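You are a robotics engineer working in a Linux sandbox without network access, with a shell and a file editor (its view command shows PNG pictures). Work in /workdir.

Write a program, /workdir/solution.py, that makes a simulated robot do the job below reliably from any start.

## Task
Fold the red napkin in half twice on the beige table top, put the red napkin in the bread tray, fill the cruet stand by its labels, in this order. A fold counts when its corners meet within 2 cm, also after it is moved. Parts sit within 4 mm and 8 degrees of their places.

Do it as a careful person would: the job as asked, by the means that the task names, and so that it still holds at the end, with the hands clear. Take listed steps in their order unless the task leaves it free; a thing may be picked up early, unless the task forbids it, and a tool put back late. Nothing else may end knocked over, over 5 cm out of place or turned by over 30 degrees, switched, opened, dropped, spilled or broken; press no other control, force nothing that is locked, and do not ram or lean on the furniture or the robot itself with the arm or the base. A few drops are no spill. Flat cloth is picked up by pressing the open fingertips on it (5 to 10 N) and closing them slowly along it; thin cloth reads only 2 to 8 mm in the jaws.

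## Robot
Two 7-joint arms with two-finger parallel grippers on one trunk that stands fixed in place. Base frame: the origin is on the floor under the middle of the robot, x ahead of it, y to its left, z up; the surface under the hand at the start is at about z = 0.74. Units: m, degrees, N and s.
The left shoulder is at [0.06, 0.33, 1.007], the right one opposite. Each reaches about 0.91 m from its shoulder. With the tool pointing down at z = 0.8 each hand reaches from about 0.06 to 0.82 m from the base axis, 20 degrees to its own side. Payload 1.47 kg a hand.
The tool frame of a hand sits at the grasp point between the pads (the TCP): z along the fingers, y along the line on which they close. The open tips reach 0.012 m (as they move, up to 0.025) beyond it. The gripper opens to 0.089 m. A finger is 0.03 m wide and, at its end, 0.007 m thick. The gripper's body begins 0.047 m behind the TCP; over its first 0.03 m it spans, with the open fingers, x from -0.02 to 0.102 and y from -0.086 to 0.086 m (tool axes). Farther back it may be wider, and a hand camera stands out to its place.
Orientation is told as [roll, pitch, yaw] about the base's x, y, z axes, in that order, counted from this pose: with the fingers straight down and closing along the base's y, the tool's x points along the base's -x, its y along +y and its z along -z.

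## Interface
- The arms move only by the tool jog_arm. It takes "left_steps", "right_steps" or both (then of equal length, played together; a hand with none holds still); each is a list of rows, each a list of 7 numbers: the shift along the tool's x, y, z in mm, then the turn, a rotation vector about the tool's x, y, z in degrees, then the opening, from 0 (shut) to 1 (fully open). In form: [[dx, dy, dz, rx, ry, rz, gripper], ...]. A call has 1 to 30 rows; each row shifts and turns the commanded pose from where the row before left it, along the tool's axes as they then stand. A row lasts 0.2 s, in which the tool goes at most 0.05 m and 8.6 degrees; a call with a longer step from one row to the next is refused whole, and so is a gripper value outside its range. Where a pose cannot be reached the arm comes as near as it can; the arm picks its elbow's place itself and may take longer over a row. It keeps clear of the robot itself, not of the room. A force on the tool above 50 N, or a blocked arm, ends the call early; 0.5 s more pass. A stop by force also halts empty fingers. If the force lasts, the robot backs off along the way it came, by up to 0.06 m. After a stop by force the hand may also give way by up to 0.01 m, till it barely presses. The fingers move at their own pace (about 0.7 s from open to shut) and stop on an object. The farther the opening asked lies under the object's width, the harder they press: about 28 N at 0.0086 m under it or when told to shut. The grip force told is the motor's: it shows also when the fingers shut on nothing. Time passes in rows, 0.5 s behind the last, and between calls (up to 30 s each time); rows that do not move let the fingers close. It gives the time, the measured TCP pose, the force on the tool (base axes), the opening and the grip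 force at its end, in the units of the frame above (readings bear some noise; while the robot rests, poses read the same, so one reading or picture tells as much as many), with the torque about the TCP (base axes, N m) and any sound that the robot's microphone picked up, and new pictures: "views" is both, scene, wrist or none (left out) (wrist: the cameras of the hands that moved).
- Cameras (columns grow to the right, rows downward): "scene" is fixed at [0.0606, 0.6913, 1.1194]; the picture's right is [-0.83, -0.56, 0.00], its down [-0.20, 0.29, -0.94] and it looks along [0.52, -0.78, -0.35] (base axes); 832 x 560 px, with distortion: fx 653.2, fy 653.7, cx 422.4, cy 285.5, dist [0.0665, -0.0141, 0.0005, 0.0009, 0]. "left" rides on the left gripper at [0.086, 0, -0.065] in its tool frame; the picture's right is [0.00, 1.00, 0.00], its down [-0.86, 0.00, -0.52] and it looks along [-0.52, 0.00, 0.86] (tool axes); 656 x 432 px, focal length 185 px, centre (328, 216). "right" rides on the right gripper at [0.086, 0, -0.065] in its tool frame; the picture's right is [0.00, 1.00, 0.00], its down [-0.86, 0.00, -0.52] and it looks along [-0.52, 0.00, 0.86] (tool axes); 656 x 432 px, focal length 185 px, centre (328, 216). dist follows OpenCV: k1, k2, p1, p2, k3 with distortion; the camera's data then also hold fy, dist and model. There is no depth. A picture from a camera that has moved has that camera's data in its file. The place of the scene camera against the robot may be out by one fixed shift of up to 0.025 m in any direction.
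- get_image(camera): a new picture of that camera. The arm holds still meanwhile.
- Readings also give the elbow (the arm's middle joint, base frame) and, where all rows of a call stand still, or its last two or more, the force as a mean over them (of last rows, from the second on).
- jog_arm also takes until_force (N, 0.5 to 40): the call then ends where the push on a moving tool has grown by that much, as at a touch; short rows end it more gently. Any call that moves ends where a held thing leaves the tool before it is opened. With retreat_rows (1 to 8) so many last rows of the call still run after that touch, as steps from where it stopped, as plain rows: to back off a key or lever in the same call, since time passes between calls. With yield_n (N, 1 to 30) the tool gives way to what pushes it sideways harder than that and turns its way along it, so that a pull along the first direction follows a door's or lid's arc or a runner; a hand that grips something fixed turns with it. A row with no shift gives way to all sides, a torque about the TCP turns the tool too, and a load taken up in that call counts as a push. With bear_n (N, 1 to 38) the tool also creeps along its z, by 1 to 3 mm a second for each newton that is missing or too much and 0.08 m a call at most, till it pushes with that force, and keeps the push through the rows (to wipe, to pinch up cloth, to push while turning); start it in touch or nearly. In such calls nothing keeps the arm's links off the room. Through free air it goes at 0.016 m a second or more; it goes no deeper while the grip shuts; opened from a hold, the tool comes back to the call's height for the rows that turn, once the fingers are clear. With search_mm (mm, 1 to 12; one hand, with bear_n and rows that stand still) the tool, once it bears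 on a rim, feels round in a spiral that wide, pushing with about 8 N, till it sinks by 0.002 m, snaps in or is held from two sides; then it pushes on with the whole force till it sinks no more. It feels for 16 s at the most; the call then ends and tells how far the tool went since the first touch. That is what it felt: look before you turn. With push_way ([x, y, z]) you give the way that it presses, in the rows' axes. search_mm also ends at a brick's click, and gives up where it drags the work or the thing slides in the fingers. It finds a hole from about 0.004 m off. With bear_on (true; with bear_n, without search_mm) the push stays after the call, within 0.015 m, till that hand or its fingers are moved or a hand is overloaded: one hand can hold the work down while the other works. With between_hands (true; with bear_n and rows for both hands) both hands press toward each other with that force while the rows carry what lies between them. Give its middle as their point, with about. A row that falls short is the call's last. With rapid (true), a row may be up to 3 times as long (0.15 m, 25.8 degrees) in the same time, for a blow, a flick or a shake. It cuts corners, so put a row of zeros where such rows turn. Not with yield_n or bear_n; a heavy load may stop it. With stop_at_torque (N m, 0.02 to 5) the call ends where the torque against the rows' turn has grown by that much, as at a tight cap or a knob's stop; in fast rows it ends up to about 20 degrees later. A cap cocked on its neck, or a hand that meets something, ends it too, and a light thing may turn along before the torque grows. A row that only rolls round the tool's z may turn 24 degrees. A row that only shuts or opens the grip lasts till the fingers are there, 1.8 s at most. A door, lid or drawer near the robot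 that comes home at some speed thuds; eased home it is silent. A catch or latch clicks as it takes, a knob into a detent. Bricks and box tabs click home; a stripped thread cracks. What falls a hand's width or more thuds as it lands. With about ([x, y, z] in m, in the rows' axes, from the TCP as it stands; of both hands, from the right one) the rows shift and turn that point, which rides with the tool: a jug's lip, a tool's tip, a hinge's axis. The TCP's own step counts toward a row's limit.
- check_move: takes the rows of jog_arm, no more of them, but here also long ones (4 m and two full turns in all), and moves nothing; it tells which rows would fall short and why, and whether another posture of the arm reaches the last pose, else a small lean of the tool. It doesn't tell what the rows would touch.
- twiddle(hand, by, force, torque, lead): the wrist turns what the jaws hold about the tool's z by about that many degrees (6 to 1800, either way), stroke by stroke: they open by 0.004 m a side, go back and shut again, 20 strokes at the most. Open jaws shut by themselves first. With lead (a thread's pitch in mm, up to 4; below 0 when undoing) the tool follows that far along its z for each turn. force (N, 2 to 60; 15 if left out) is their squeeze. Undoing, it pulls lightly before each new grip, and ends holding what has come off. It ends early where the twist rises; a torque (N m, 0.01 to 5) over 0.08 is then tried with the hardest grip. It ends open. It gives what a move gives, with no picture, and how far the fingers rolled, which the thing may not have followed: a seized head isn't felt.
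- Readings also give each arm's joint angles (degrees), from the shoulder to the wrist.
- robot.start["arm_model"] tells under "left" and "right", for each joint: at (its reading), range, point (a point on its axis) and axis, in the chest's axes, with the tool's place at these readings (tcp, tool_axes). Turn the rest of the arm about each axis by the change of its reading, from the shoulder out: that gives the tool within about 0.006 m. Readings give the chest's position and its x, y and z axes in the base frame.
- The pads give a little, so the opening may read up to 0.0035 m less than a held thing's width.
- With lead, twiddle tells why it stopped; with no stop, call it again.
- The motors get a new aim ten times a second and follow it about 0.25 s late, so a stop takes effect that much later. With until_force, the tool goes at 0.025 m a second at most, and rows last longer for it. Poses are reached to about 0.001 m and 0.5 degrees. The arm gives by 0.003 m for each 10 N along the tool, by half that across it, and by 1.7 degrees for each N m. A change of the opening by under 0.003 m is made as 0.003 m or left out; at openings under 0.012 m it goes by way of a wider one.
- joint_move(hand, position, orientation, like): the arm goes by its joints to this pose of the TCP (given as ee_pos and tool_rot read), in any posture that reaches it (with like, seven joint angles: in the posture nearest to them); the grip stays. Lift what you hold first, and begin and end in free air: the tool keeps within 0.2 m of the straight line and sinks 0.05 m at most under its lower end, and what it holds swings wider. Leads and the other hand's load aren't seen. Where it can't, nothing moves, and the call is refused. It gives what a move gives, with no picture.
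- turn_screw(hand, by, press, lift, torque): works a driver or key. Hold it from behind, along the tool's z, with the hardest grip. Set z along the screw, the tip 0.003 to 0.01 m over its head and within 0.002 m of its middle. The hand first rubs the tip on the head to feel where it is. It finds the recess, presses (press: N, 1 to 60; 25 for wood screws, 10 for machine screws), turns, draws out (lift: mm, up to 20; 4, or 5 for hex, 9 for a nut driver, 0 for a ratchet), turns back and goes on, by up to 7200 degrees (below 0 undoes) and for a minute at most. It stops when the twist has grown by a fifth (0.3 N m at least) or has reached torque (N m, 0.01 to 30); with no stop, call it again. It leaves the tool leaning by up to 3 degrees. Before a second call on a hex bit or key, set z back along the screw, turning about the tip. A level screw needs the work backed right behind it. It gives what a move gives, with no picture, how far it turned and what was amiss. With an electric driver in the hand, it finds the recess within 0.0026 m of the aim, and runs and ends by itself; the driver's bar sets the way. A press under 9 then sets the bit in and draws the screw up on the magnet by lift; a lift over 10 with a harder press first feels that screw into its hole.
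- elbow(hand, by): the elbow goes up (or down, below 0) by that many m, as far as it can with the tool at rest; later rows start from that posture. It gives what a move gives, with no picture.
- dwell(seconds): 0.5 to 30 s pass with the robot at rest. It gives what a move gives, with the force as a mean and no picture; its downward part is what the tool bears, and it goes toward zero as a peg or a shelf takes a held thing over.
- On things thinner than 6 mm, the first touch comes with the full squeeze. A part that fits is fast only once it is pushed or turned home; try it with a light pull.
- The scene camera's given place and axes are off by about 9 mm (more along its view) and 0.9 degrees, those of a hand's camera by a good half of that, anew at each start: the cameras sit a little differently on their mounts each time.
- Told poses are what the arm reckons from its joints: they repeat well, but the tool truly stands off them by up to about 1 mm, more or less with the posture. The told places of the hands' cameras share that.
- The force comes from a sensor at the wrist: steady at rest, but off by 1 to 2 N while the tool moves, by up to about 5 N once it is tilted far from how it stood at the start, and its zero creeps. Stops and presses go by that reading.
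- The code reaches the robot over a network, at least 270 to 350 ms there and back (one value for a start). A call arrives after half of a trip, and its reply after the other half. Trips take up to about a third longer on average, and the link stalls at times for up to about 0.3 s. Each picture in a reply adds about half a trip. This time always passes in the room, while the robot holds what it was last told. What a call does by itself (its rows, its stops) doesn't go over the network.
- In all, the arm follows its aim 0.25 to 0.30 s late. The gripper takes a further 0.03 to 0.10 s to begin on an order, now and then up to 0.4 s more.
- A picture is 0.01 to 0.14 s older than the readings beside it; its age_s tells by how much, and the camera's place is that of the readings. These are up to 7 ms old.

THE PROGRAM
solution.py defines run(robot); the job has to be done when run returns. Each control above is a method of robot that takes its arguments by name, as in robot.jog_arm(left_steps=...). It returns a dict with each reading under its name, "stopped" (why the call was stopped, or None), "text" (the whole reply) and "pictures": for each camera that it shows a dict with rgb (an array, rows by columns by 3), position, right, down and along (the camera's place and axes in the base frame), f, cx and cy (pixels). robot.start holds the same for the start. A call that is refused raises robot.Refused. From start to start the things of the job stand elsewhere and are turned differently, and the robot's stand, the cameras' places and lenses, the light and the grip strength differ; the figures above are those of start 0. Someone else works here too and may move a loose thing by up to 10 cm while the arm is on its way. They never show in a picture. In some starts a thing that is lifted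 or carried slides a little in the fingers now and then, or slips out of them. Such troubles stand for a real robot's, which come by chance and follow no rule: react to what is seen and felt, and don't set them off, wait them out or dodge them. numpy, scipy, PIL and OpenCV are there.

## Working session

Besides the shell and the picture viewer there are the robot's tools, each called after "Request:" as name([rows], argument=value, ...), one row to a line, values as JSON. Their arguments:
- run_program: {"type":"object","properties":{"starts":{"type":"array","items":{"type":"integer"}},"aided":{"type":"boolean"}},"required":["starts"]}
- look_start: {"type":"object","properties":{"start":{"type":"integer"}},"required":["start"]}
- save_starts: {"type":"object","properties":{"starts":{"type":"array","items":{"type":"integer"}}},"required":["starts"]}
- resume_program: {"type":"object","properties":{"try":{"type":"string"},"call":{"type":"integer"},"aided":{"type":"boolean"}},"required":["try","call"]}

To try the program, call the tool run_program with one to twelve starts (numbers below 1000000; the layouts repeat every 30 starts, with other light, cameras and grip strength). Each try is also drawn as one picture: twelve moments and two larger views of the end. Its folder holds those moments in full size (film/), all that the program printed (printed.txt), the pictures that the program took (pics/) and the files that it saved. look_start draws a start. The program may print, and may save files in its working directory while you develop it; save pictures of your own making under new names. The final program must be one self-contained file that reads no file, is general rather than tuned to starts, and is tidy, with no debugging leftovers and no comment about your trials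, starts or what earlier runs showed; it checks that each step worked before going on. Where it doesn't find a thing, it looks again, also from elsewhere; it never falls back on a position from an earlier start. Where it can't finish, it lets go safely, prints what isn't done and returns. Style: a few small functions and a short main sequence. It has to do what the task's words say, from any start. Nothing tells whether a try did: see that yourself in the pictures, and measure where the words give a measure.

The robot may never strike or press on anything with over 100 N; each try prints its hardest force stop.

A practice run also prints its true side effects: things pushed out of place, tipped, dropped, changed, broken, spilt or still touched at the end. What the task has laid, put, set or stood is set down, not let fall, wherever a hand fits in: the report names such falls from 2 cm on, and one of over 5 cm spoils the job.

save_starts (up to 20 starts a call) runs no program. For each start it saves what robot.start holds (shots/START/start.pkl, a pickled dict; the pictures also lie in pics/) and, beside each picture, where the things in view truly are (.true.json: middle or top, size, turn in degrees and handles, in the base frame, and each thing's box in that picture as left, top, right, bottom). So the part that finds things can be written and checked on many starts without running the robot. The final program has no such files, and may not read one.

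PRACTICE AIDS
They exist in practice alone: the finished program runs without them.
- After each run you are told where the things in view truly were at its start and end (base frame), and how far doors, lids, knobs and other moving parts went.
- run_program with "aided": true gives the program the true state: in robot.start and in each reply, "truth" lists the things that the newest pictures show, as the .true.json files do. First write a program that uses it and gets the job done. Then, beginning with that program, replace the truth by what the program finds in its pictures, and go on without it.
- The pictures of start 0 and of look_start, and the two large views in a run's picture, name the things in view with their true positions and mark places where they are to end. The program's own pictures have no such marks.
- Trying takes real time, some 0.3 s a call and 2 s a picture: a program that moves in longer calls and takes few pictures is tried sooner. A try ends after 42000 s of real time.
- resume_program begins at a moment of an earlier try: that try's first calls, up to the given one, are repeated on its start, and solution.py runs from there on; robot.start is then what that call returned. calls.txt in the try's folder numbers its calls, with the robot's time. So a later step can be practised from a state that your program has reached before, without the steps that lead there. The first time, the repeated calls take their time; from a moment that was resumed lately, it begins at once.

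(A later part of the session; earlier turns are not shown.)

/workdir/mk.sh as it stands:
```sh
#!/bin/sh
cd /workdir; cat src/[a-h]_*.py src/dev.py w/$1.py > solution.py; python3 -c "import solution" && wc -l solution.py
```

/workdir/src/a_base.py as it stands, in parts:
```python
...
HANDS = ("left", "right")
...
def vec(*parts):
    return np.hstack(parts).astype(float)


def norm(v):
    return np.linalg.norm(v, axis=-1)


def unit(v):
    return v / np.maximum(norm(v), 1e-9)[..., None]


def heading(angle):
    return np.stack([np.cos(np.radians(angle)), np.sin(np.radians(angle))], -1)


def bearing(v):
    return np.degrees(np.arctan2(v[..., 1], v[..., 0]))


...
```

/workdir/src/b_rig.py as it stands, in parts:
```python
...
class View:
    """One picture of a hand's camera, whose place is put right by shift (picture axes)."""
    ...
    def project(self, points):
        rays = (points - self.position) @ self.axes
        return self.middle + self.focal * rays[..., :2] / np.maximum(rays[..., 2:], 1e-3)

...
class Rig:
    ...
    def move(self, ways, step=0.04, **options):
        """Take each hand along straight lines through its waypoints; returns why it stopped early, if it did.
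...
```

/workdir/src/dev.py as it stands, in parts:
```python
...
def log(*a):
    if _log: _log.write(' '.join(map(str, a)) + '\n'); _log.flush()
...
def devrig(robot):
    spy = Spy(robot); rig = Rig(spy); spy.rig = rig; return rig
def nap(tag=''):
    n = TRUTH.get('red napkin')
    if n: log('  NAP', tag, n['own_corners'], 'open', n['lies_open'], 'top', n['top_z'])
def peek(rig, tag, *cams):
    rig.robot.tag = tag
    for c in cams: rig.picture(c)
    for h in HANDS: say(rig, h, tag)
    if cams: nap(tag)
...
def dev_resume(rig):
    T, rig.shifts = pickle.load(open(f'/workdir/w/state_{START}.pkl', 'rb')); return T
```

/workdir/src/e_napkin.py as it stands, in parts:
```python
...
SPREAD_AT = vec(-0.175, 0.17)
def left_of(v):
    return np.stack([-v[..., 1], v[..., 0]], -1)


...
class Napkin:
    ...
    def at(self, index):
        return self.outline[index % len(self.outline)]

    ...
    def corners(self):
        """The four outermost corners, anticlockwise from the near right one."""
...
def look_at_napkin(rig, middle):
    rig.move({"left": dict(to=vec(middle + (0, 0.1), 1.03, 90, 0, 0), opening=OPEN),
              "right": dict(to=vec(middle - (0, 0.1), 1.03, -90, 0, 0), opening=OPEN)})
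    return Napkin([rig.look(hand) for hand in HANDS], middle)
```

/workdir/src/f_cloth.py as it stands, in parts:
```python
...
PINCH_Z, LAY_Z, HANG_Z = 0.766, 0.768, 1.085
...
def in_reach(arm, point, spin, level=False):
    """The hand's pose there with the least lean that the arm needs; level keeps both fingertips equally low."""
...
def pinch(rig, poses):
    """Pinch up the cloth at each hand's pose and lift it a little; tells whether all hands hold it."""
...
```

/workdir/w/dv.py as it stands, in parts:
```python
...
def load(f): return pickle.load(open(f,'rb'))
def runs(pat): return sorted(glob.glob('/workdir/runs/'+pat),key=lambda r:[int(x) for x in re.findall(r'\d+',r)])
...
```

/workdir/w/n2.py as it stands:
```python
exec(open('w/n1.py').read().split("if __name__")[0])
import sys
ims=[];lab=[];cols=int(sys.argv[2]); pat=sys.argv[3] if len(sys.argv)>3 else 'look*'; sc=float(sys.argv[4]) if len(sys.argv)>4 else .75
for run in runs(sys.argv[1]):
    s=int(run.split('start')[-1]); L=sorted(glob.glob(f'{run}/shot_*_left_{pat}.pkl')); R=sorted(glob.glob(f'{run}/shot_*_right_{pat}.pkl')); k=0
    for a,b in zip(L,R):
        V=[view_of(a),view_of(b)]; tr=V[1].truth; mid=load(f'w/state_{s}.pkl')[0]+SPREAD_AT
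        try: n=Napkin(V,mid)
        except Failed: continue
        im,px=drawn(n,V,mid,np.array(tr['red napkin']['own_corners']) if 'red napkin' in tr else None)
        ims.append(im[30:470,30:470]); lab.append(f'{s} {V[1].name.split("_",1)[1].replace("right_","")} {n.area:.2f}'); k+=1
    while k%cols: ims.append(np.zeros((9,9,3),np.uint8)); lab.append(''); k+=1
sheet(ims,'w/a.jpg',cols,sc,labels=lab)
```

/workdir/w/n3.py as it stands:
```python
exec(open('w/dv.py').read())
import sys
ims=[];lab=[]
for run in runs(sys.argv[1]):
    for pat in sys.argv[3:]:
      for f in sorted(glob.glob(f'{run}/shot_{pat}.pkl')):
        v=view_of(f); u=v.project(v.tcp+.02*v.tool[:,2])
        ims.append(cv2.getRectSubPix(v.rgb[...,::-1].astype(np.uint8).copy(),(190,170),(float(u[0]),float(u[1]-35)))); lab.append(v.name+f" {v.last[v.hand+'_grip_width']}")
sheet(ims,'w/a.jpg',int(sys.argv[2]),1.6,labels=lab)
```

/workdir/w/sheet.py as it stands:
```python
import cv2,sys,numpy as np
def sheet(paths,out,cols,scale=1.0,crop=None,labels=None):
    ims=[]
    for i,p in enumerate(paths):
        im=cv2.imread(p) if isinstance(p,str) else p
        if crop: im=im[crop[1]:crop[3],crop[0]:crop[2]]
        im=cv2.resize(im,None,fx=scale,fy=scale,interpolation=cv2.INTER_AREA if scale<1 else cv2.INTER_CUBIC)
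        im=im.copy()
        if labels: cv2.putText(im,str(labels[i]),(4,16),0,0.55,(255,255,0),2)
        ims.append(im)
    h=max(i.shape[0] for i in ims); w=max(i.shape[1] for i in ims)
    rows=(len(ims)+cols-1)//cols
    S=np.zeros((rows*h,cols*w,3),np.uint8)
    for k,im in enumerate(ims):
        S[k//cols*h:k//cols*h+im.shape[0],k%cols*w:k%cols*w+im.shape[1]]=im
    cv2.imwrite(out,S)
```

View /workdir/w/a.jpg

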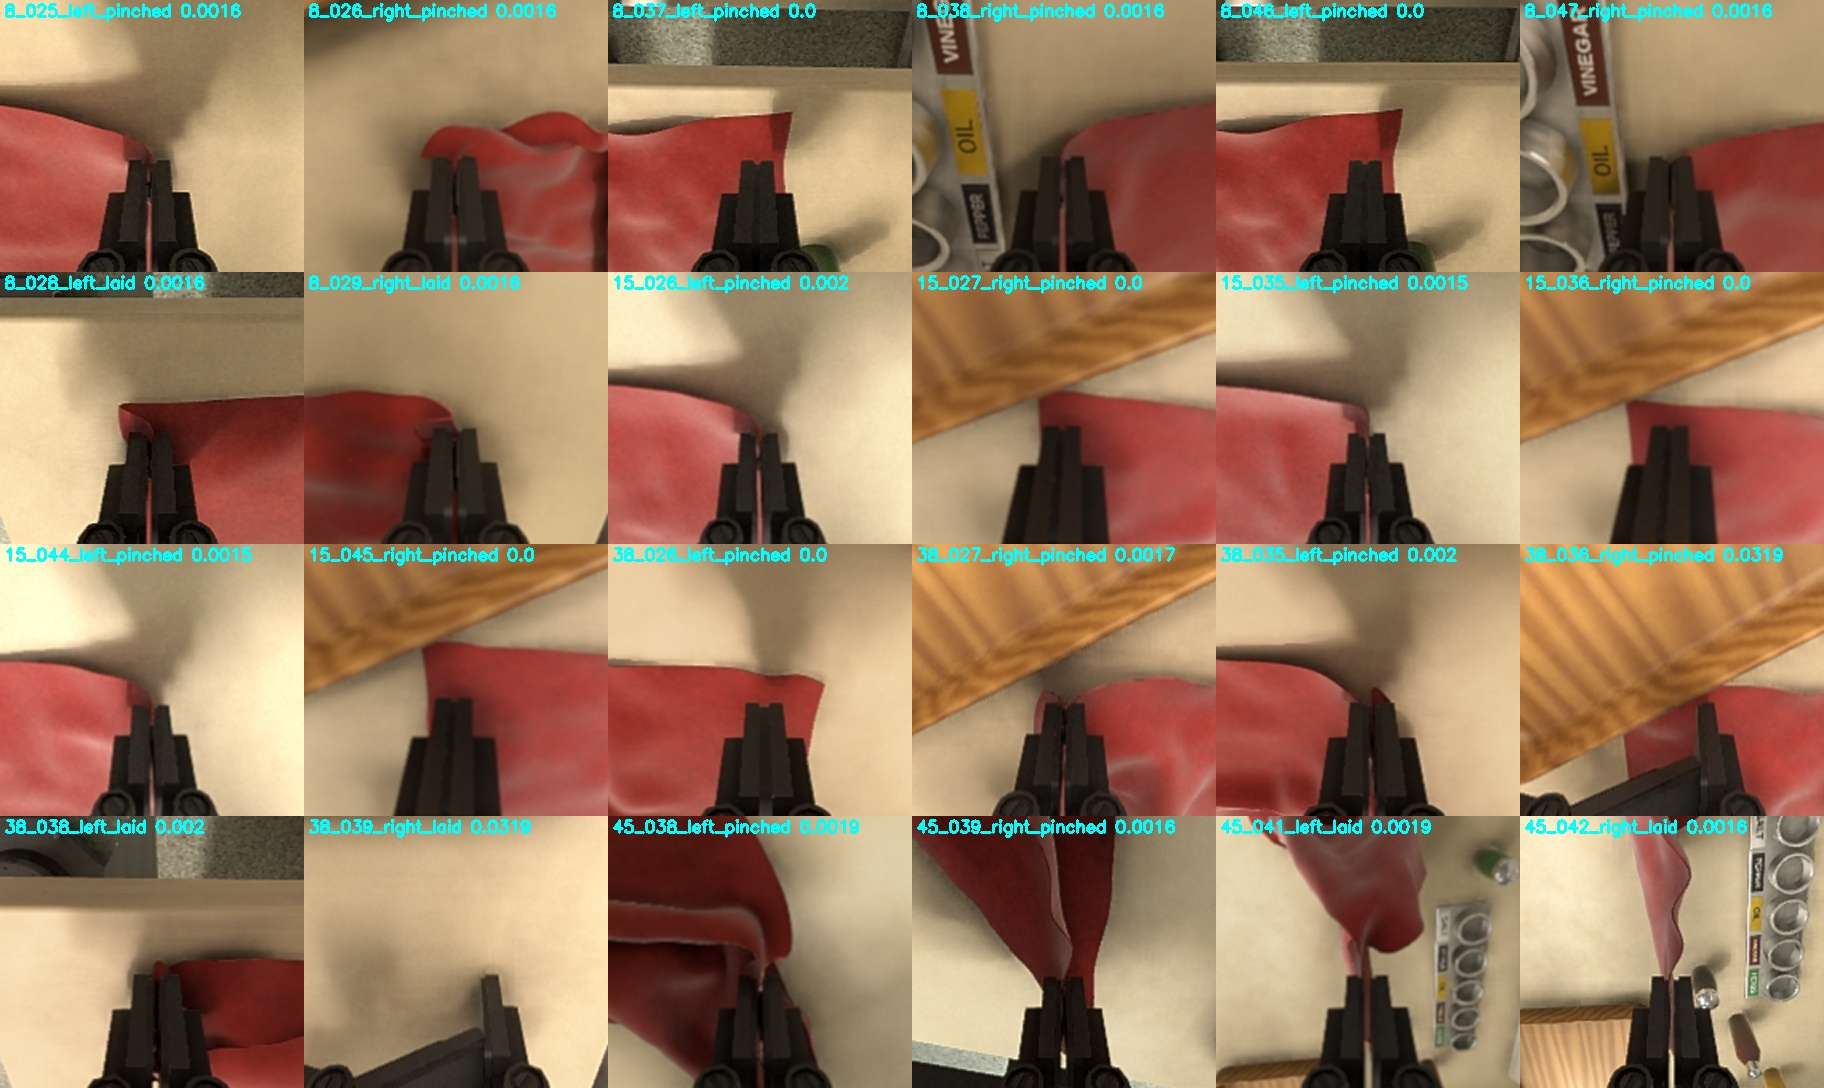

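```bash
cd /workdir; sed -n 36,40p runs/008_start19/calls.txt; sed -n 49,53p runs/008_start19/calls.txt; cat > w/x3.py <<'E'
def lay_test(rig,n,mid,style,release,bite=.036,w=.036,inset=.013):
    global PINCH_WIDTH
    PINCH_WIDTH=w
    NR,FR,FL,NL=n.corners(); e=unit(FL-FR); inw=left_of(e)
    if style=='hem': at={'left':FL-inset*e+(bite-w/2)*inw,'right':FR+inset*e+(bite-w/2)*inw}; sp={'left':90,'right':-90}
    else: at={'left':FL-(bite-w/2)*e+inset*inw,'right':FR+(bite-w/2)*e+inset*inw}; sp={'left':0,'right':0}
    span=norm(at['left']-at['right']); d=bearing(e)-90
    poses={h:in_reach(rig.arms[h],vec(at[h],PINCH_Z),sp[h]+d,True) for h in HANDS}
    ok=pinch(rig,poses); peek(rig,'pinched',*HANDS)
    if not ok: return rig.move({hand: [dict(opening=0.04, rows=4), dict(by=(0, 0, 0.08))] for hand in HANDS})
    span+=.004 if style=='hem' else -.026
    stops=(0.1, 1.0, 1), (0.14, HANG_Z, 3), (0.14, HANG_Z, 2), (-0.12, LAY_Z + 0.02, 12), (-0.145, LAY_Z, 3)
    rig.move({h:[dict(to=in_reach(a,vec(mid+(x,span/2*a.sign),z),sp[h]),rows=r) for x,z,r in stops] for h,a in rig.arms.items()},step=.048)
    peek(rig,'laid',*HANDS)
    rig.move({h:dict(opening=release) for h in HANDS}); peek(rig,'eased',*HANDS)
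    rig.move({h:dict(by=(-.045,0,0),rows=6) for h in HANDS}); peek(rig,'swept',*HANDS)
    rig.move({h:dict(by=(-.01,0,.06),opening=.04,rows=3) for h in HANDS})
def run(robot):
    rig=devrig(robot); spy=rig.robot
    try:
        T=dev_resume(rig); mid=T+SPREAD_AT
        for k,test in enumerate([('hem',.008),('along',.03),None]):
            spy.tag=f'look{k}'; n=look_at_napkin(rig,mid); log('ROUND',k,test,'call',spy.calls,'area',round(n.area,2),n.corners().round(3).tolist()); nap()
            if test: lay_test(rig,n,mid,*test)
    except Exception: log(traceback.format_exc())
E
./mk.sh x3
```

```text
36 96.6 s jog_arm
37 96.9 s get_image
38 97.5 s get_image
39 100.5 s jog_arm
40 104.5 s jog_arm
49 125.1 s jog_arm
50 125.5 s get_image
51 126.0 s get_image
52 129.1 s jog_arm
53 138.0 s jog_arm
744 solution.py
```

Request:
resume_program(try="008_start19", call=38, aided=true)

```text
start 19: the program ran to its end; ended at 166 s after 39 calls; force stops 0; side effects: none; picture: runs/010_start19/film.png
truly, at the start (base frame, m): red napkin middle [0.511, 0.116, 0.758], its own corners [[0.42, 0.214, 0.748], [0.493, 0.136, 0.741], [0.626, 0.076, 0.741], [0.464, 0.164, 0.783]], 23% lying open; beige table top top [0.61, -0.05, 0.74], turned -90.0 degrees; set basket top [0.39, -0.221, 0.744], turned -79.0 degrees; salt cellar middle [0.583, -0.351, 0.771], turned 50.0 degrees; pepper pot middle [0.57, -0.226, 0.771], turned 49.0 degrees; oil cruet middle [0.64, -0.311, 0.787], turned 97.0 degrees; vinegar cruet middle [0.652, -0.246, 0.787], turned 121.0 degrees; herb shaker middle [0.739, 0.066, 0.771], turned 113.0 degrees; cruet stand middle [0.662, -0.02, 0.752], turned -90.0 degrees; bread tray middle [0.39, -0.221, 0.757], turned -79.0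 degrees
truly, at the end (base frame, m): red napkin middle [0.392, 0.141, 0.744], its own corners [[0.509, 0.332, 0.736], [0.311, 0.267, 0.741], [0.28, -0.017, 0.766], [0.513, 0.005, 0.741]], 76% lying open; beige table top top [0.61, -0.05, 0.74], turned -90.0 degrees; set basket top [0.39, -0.221, 0.744], turned -79.0 degrees; salt cellar middle [0.583, -0.351, 0.771], turned 50.0 degrees; pepper pot middle [0.57, -0.226, 0.771], turned 49.0 degrees; oil cruet middle [0.64, -0.311, 0.787], turned 97.0 degrees; vinegar cruet middle [0.652, -0.246, 0.787], turned 121.0 degrees; herb shaker middle [0.739, 0.066, 0.771], turned 113.0 degrees; cruet stand middle [0.662, -0.02, 0.752], turned -90.0 degrees; bread tray middle [0.39, -0.221, 0.757], turned -79.0 degrees
truly, parts that move: dough mixer guard turns from 0 (shut) to 80 (open) degrees: 0 at the start, 0 to 0 on the way, 0 at the end; dough mixer speed dial turns from 0 (shut) to 120 (open) degrees: 0 at the start, 0 to 0 on the way, 0 at the end
```

```bash
cd /workdir; grep 'ROUND\|NAP\|STOP' runs/010_start19/log.txt | cut -c1-170; grep -o 't[0-9.]* wall[0-9]* [a-z]* right' runs/010_start19/log.txt | tr '\n' '|'; python3 w/n2.py '010*' 3 'look*' 1; mv w/a.jpg w/b.jpg; python3 w/n3.py '010*' 8 '*[dt]'; python3 - <<'E'
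import cv2,numpy as np
a,b=cv2.imread('/workdir/w/a.jpg'),cv2.imread('/workdir/w/b.jpg'); a=cv2.resize(a,None,fx=.75,fy=.75,interpolation=cv2.INTER_AREA); b=cv2.copyMakeBorder(b,0,0,0,max(0,a.shape[1]-b.shape[1]),0); cv2.imwrite('/workdir/w/a.jpg',np.vstack([a,b[:,:a.shape[1]]]))
E
```

```text
ROUND 0 ('hem', 0.008) call 3 area 0.87 [[0.282, -0.036], [0.567, -0.019], [0.563, 0.297], [0.279, 0.278]]
  NAP  [[0.567, 0.299, 0.741], [0.31, 0.273, 0.745], [0.292, -0.046, 0.751], [0.574, -0.024, 0.741]] open 0.84 top 0.764
  NAP pinched [[0.546, 0.3, 0.759], [0.326, 0.277, 0.746], [0.296, -0.038, 0.76], [0.558, -0.026, 0.753]] open 0.75 top 0.778
  NAP laid [[0.288, 0.286, 0.74], [0.513, 0.263, 0.741], [0.57, -0.047, 0.751], [0.304, -0.046, 0.742]] open 0.81 top 0.756
  NAP eased [[0.288, 0.282, 0.743], [0.513, 0.263, 0.741], [0.567, -0.048, 0.751], [0.308, -0.04, 0.742]] open 0.81 top 0.756
  NAP swept [[0.244, 0.282, 0.742], [0.475, 0.265, 0.741], [0.535, -0.041, 0.75], [0.263, -0.04, 0.742]] open 0.85 top 0.758
ROUND 1 ('along', 0.03) call 21 area 0.9 [[0.234, -0.043], [0.537, -0.042], [0.496, 0.286], [0.239, 0.284]]
  NAP  [[0.261, 0.281, 0.755], [0.475, 0.265, 0.741], [0.535, -0.041, 0.75], [0.265, -0.038, 0.75]] open 0.86 top 0.758
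  NAP pinched [[0.271, 0.281, 0.755], [0.491, 0.278, 0.753], [0.534, -0.024, 0.766], [0.271, -0.037, 0.751]] open 0.81 top 0.776
  NAP laid [[0.509, 0.331, 0.732], [0.316, 0.267, 0.741], [0.304, -0.018, 0.746], [0.524, 0.005, 0.741]] open 0.73 top 0.766
  NAP eased [[0.509, 0.331, 0.734], [0.317, 0.265, 0.741], [0.301, -0.014, 0.754], [0.523, 0.005, 0.741]] open 0.73 top 0.766
  NAP swept [[0.509, 0.332, 0.736], [0.311, 0.267, 0.741], [0.28, -0.017, 0.766], [0.513, 0.005, 0.741]] open 0.76 top 0.766
ROUND 2 None call 39 area 0.8 [[0.285, -0.021], [0.536, 0.002], [0.514, 0.335], [0.267, 0.269]]
  NAP  [[0.509, 0.332, 0.736], [0.311, 0.267, 0.741], [0.28, -0.017, 0.766], [0.513, 0.005, 0.741]] open 0.76 top 0.766
t107.6 wall943 pinched right|t114.6 wall1049 laid right|t121.4 wall1131 eased right|t124.5 wall1172 swept right|t145.5 wall1357 pinched right|t152.5 wall1437 laid right|t155.8 wall1471 eased right|t159.4 wall1504 swept right|
```

View /workdir/w/a.jpg

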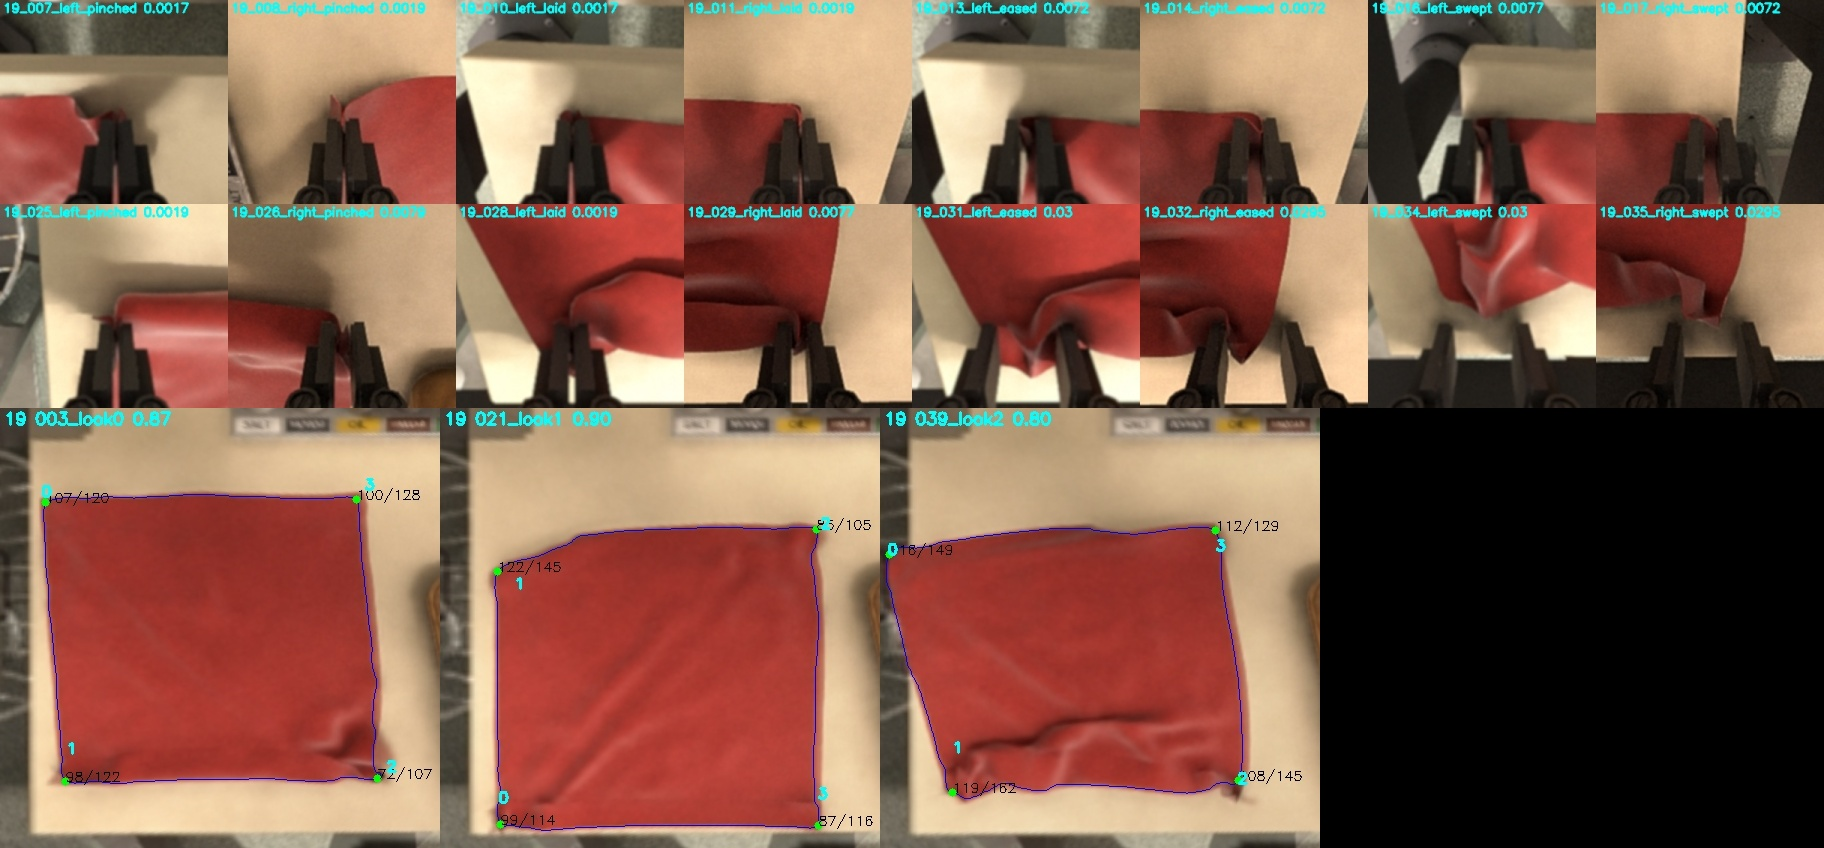

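```bash
cd /workdir; cat > w/x3.py <<'E'
PINCH_WIDTH=.036
def go(rig,centre_stops,span,sp,line=90):
    return rig.move({h:[dict(to=in_reach(a,vec(vec(c)+span/2*a.sign*heading(line),z),sp[h]),rows=r) for c,z,r in centre_stops] for h,a in rig.arms.items()},step=.048)
def release(rig,w=.036):
    rig.move({h:[dict(opening=w,rows=4),dict(rows=1),dict(by=(0,0,.07),rows=3)] for h in HANDS})
def lay_test(rig,n,mid):
    NR,FR,FL,NL=n.corners(); e=unit(FL-FR); inw=left_of(e)
    at={'left':FL-.014*e+.016*inw,'right':FR+.014*e+.016*inw}; sp={'left':90,'right':-90}
    span=norm(at['left']-at['right'])+.006; d=bearing(e)-90
    poses={h:in_reach(rig.arms[h],vec(at[h],PINCH_Z),sp[h]+d,True) for h in HANDS}
    ok=pinch(rig,poses); peek(rig,'pinched')
    if not ok: return release(rig)
    X=lambda x: mid+(x,-.01)
    go(rig,[(X(0),.95,1),(X(-.15),HANG_Z,3),(X(-.15),HANG_Z,3),(X(.12),LAY_Z+.02,12),(X(.145),LAY_Z,3)],span,sp)
    peek(rig,'laid',*HANDS); release(rig)
def fold_test(rig,n,mid):
    NR,FR,FL,NL=n.corners(); e=unit(NL-NR)
    at={'left':NL+.16*unit(FL-NL)-.018*e,'right':NR+.16*unit(FR-NR)+.018*e}; sp={'left':90,'right':-90}
    span=norm(at['left']-at['right'])+.003; d=bearing(e)-90; c=(at['left']+at['right'])/2
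    poses={h:in_reach(rig.arms[h],vec(at[h],PINCH_Z),sp[h]+d,True) for h in HANDS}
    ok=pinch(rig,poses); peek(rig,'pinched','left')
    if not ok: return release(rig)
    go(rig,[(c,.925,6),(c,.925,2)],span,sp); peek(rig,'hang','scene','left')
    go(rig,[(c+(.03,0),.905,2),(c+(.14,0),LAY_Z+.02,8),(c+(.155,0),LAY_Z,2)],span,sp)
    peek(rig,'laid',*HANDS); release(rig)
def run(robot):
    rig=devrig(robot); spy=rig.robot
    try:
        T=dev_resume(rig); mid=T+SPREAD_AT
        for k,test in enumerate([lay_test,fold_test,None]):
            spy.tag=f'look{k}'; n=look_at_napkin(rig,mid); log('ROUND',k,'call',spy.calls,'area',round(n.area,2),n.corners().round(3).tolist()); nap()
            if test: test(rig,n,mid)
        peek(rig,'end','scene')
    except Exception: log(traceback.format_exc())
E
./mk.sh x3
```

```text
753 solution.py
```

Request:
resume_program(try="008_start19", call=38, aided=true)

```text
start 19: the program ran to its end; ended at 142 s after 25 calls; force stops 0; side effects: none; picture: runs/011_start19/film.png
truly, at the start (base frame, m): red napkin middle [0.511, 0.116, 0.758], its own corners [[0.42, 0.214, 0.748], [0.493, 0.136, 0.741], [0.626, 0.076, 0.741], [0.464, 0.164, 0.783]], 23% lying open; beige table top top [0.61, -0.05, 0.74], turned -90.0 degrees; set basket top [0.39, -0.221, 0.744], turned -79.0 degrees; salt cellar middle [0.583, -0.351, 0.771], turned 50.0 degrees; pepper pot middle [0.57, -0.226, 0.771], turned 49.0 degrees; oil cruet middle [0.64, -0.311, 0.787], turned 97.0 degrees; vinegar cruet middle [0.652, -0.246, 0.787], turned 121.0 degrees; herb shaker middle [0.739, 0.066, 0.771], turned 113.0 degrees; cruet stand middle [0.662, -0.02, 0.752], turned -90.0 degrees; bread tray middle [0.39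, -0.221, 0.757], turned -79.0 degrees
truly, at the end (base frame, m): red napkin middle [0.528, 0.107, 0.744], its own corners [[0.54, 0.272, 0.741], [0.405, 0.249, 0.741], [0.451, -0.076, 0.743], [0.492, -0.042, 0.744]], 57% lying open; beige table top top [0.61, -0.05, 0.74], turned -90.0 degrees; set basket top [0.39, -0.221, 0.744], turned -79.0 degrees; salt cellar middle [0.583, -0.351, 0.771], turned 50.0 degrees; pepper pot middle [0.57, -0.226, 0.771], turned 49.0 degrees; oil cruet middle [0.64, -0.311, 0.787], turned 97.0 degrees; vinegar cruet middle [0.652, -0.246, 0.787], turned 121.0 degrees; herb shaker middle [0.739, 0.066, 0.771], turned 113.0 degrees; cruet stand middle [0.662, -0.02, 0.752], turned -90.0 degrees; bread tray middle [0.39, -0.221, 0.757], turned -79.0 degrees
truly, parts that move: dough mixer speed dial turns from 0 (shut) to 120 (open) degrees: 0 at the start, 0 to 0 on the way, 0 at the end; dough mixer guard turns from 0 (shut) to 80 (open) degrees: 0 at the start, 0 to 0 on the way, 0 at the end
```

```bash
cd /workdir; cat > w/show.sh <<'E'
#!/bin/sh
# show.sh RUNGLOB NLOOKCOLS closeup-patterns...
cd /workdir; R=$1; C=$2; shift; shift
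python3 w/n2.py "$R" $C 'look*' 1; mv w/a.jpg w/b.jpg
python3 - "$R" "$@" <<'P'
exec(open('w/dv.py').read())
import sys
ims=[];lab=[]
for run in runs(sys.argv[1]):
    for f in sorted(sum([glob.glob(f'{run}/shot_{p}.pkl') for p in sys.argv[2:]],[])):
        d=load(f); v=View(d['pic']); im=d['pic']['rgb'][...,::-1].copy()
        if 'scene' in f: u=v.project(vec(d['truth']['red napkin']['centre'])); im=cv2.getRectSubPix(im,(440,330),(float(u[0]),float(u[1])))
        else: im=im[20:350,108:548]
        ims.append(im); lab.append(f.split('shot_')[1][:-4])
sheet(ims,'w/a.jpg',4,1,labels=lab)
a,b=cv2.imread('w/a.jpg'),cv2.imread('w/b.jpg'); W=max(a.shape[1],b.shape[1]); cv2.imwrite('w/a.jpg',np.vstack([cv2.copyMakeBorder(x,0,0,0,W-x.shape[1],0) for x in(a,b)]))
P
E
chmod +x w/show.sh; grep 'ROUND\|NAP\|STOP' runs/011_start19/log.txt | cut -c1-170; w/show.sh '011*' 3 '*laid' '*pinched' '*hang' '*end'
```

```text
ROUND 0 call 3 area 0.88 [[0.282, -0.035], [0.567, -0.02], [0.564, 0.295], [0.281, 0.279]]
  NAP  [[0.567, 0.299, 0.741], [0.31, 0.273, 0.745], [0.292, -0.046, 0.751], [0.574, -0.024, 0.741]] open 0.84 top 0.764
  #6 t111.2 STOP stopped in row 1 (left hand): the held thing left the tool; the commanded pose is now the 
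ROUND 1 call 10 area 0.88 [[0.286, -0.041], [0.576, -0.016], [0.574, 0.292], [0.293, 0.276]]
  NAP  [[0.575, 0.294, 0.741], [0.321, 0.27, 0.745], [0.292, -0.044, 0.765], [0.585, -0.026, 0.744]] open 0.85 top 0.765
  NAP pinched [[0.558, 0.292, 0.741], [0.327, 0.261, 0.745], [0.317, -0.059, 0.765], [0.56, -0.036, 0.742]] open 0.76 top 0.784
  NAP hang [[0.458, 0.286, 0.779], [0.368, 0.234, 0.741], [0.446, -0.079, 0.759], [0.456, -0.04, 0.779]] open 0.2 top 0.916
  NAP laid [[0.541, 0.272, 0.741], [0.405, 0.249, 0.741], [0.452, -0.077, 0.745], [0.494, -0.042, 0.743]] open 0.57 top 0.762
ROUND 2 call 24 area 0.59 [[0.451, -0.074], [0.603, -0.046], [0.602, 0.283], [0.405, 0.254]]
  NAP  [[0.54, 0.272, 0.741], [0.405, 0.249, 0.741], [0.451, -0.076, 0.743], [0.492, -0.042, 0.744]] open 0.57 top 0.765
  NAP end [[0.54, 0.272, 0.741], [0.405, 0.249, 0.741], [0.451, -0.076, 0.743], [0.492, -0.042, 0.744]] open 0.57 top 0.765
```

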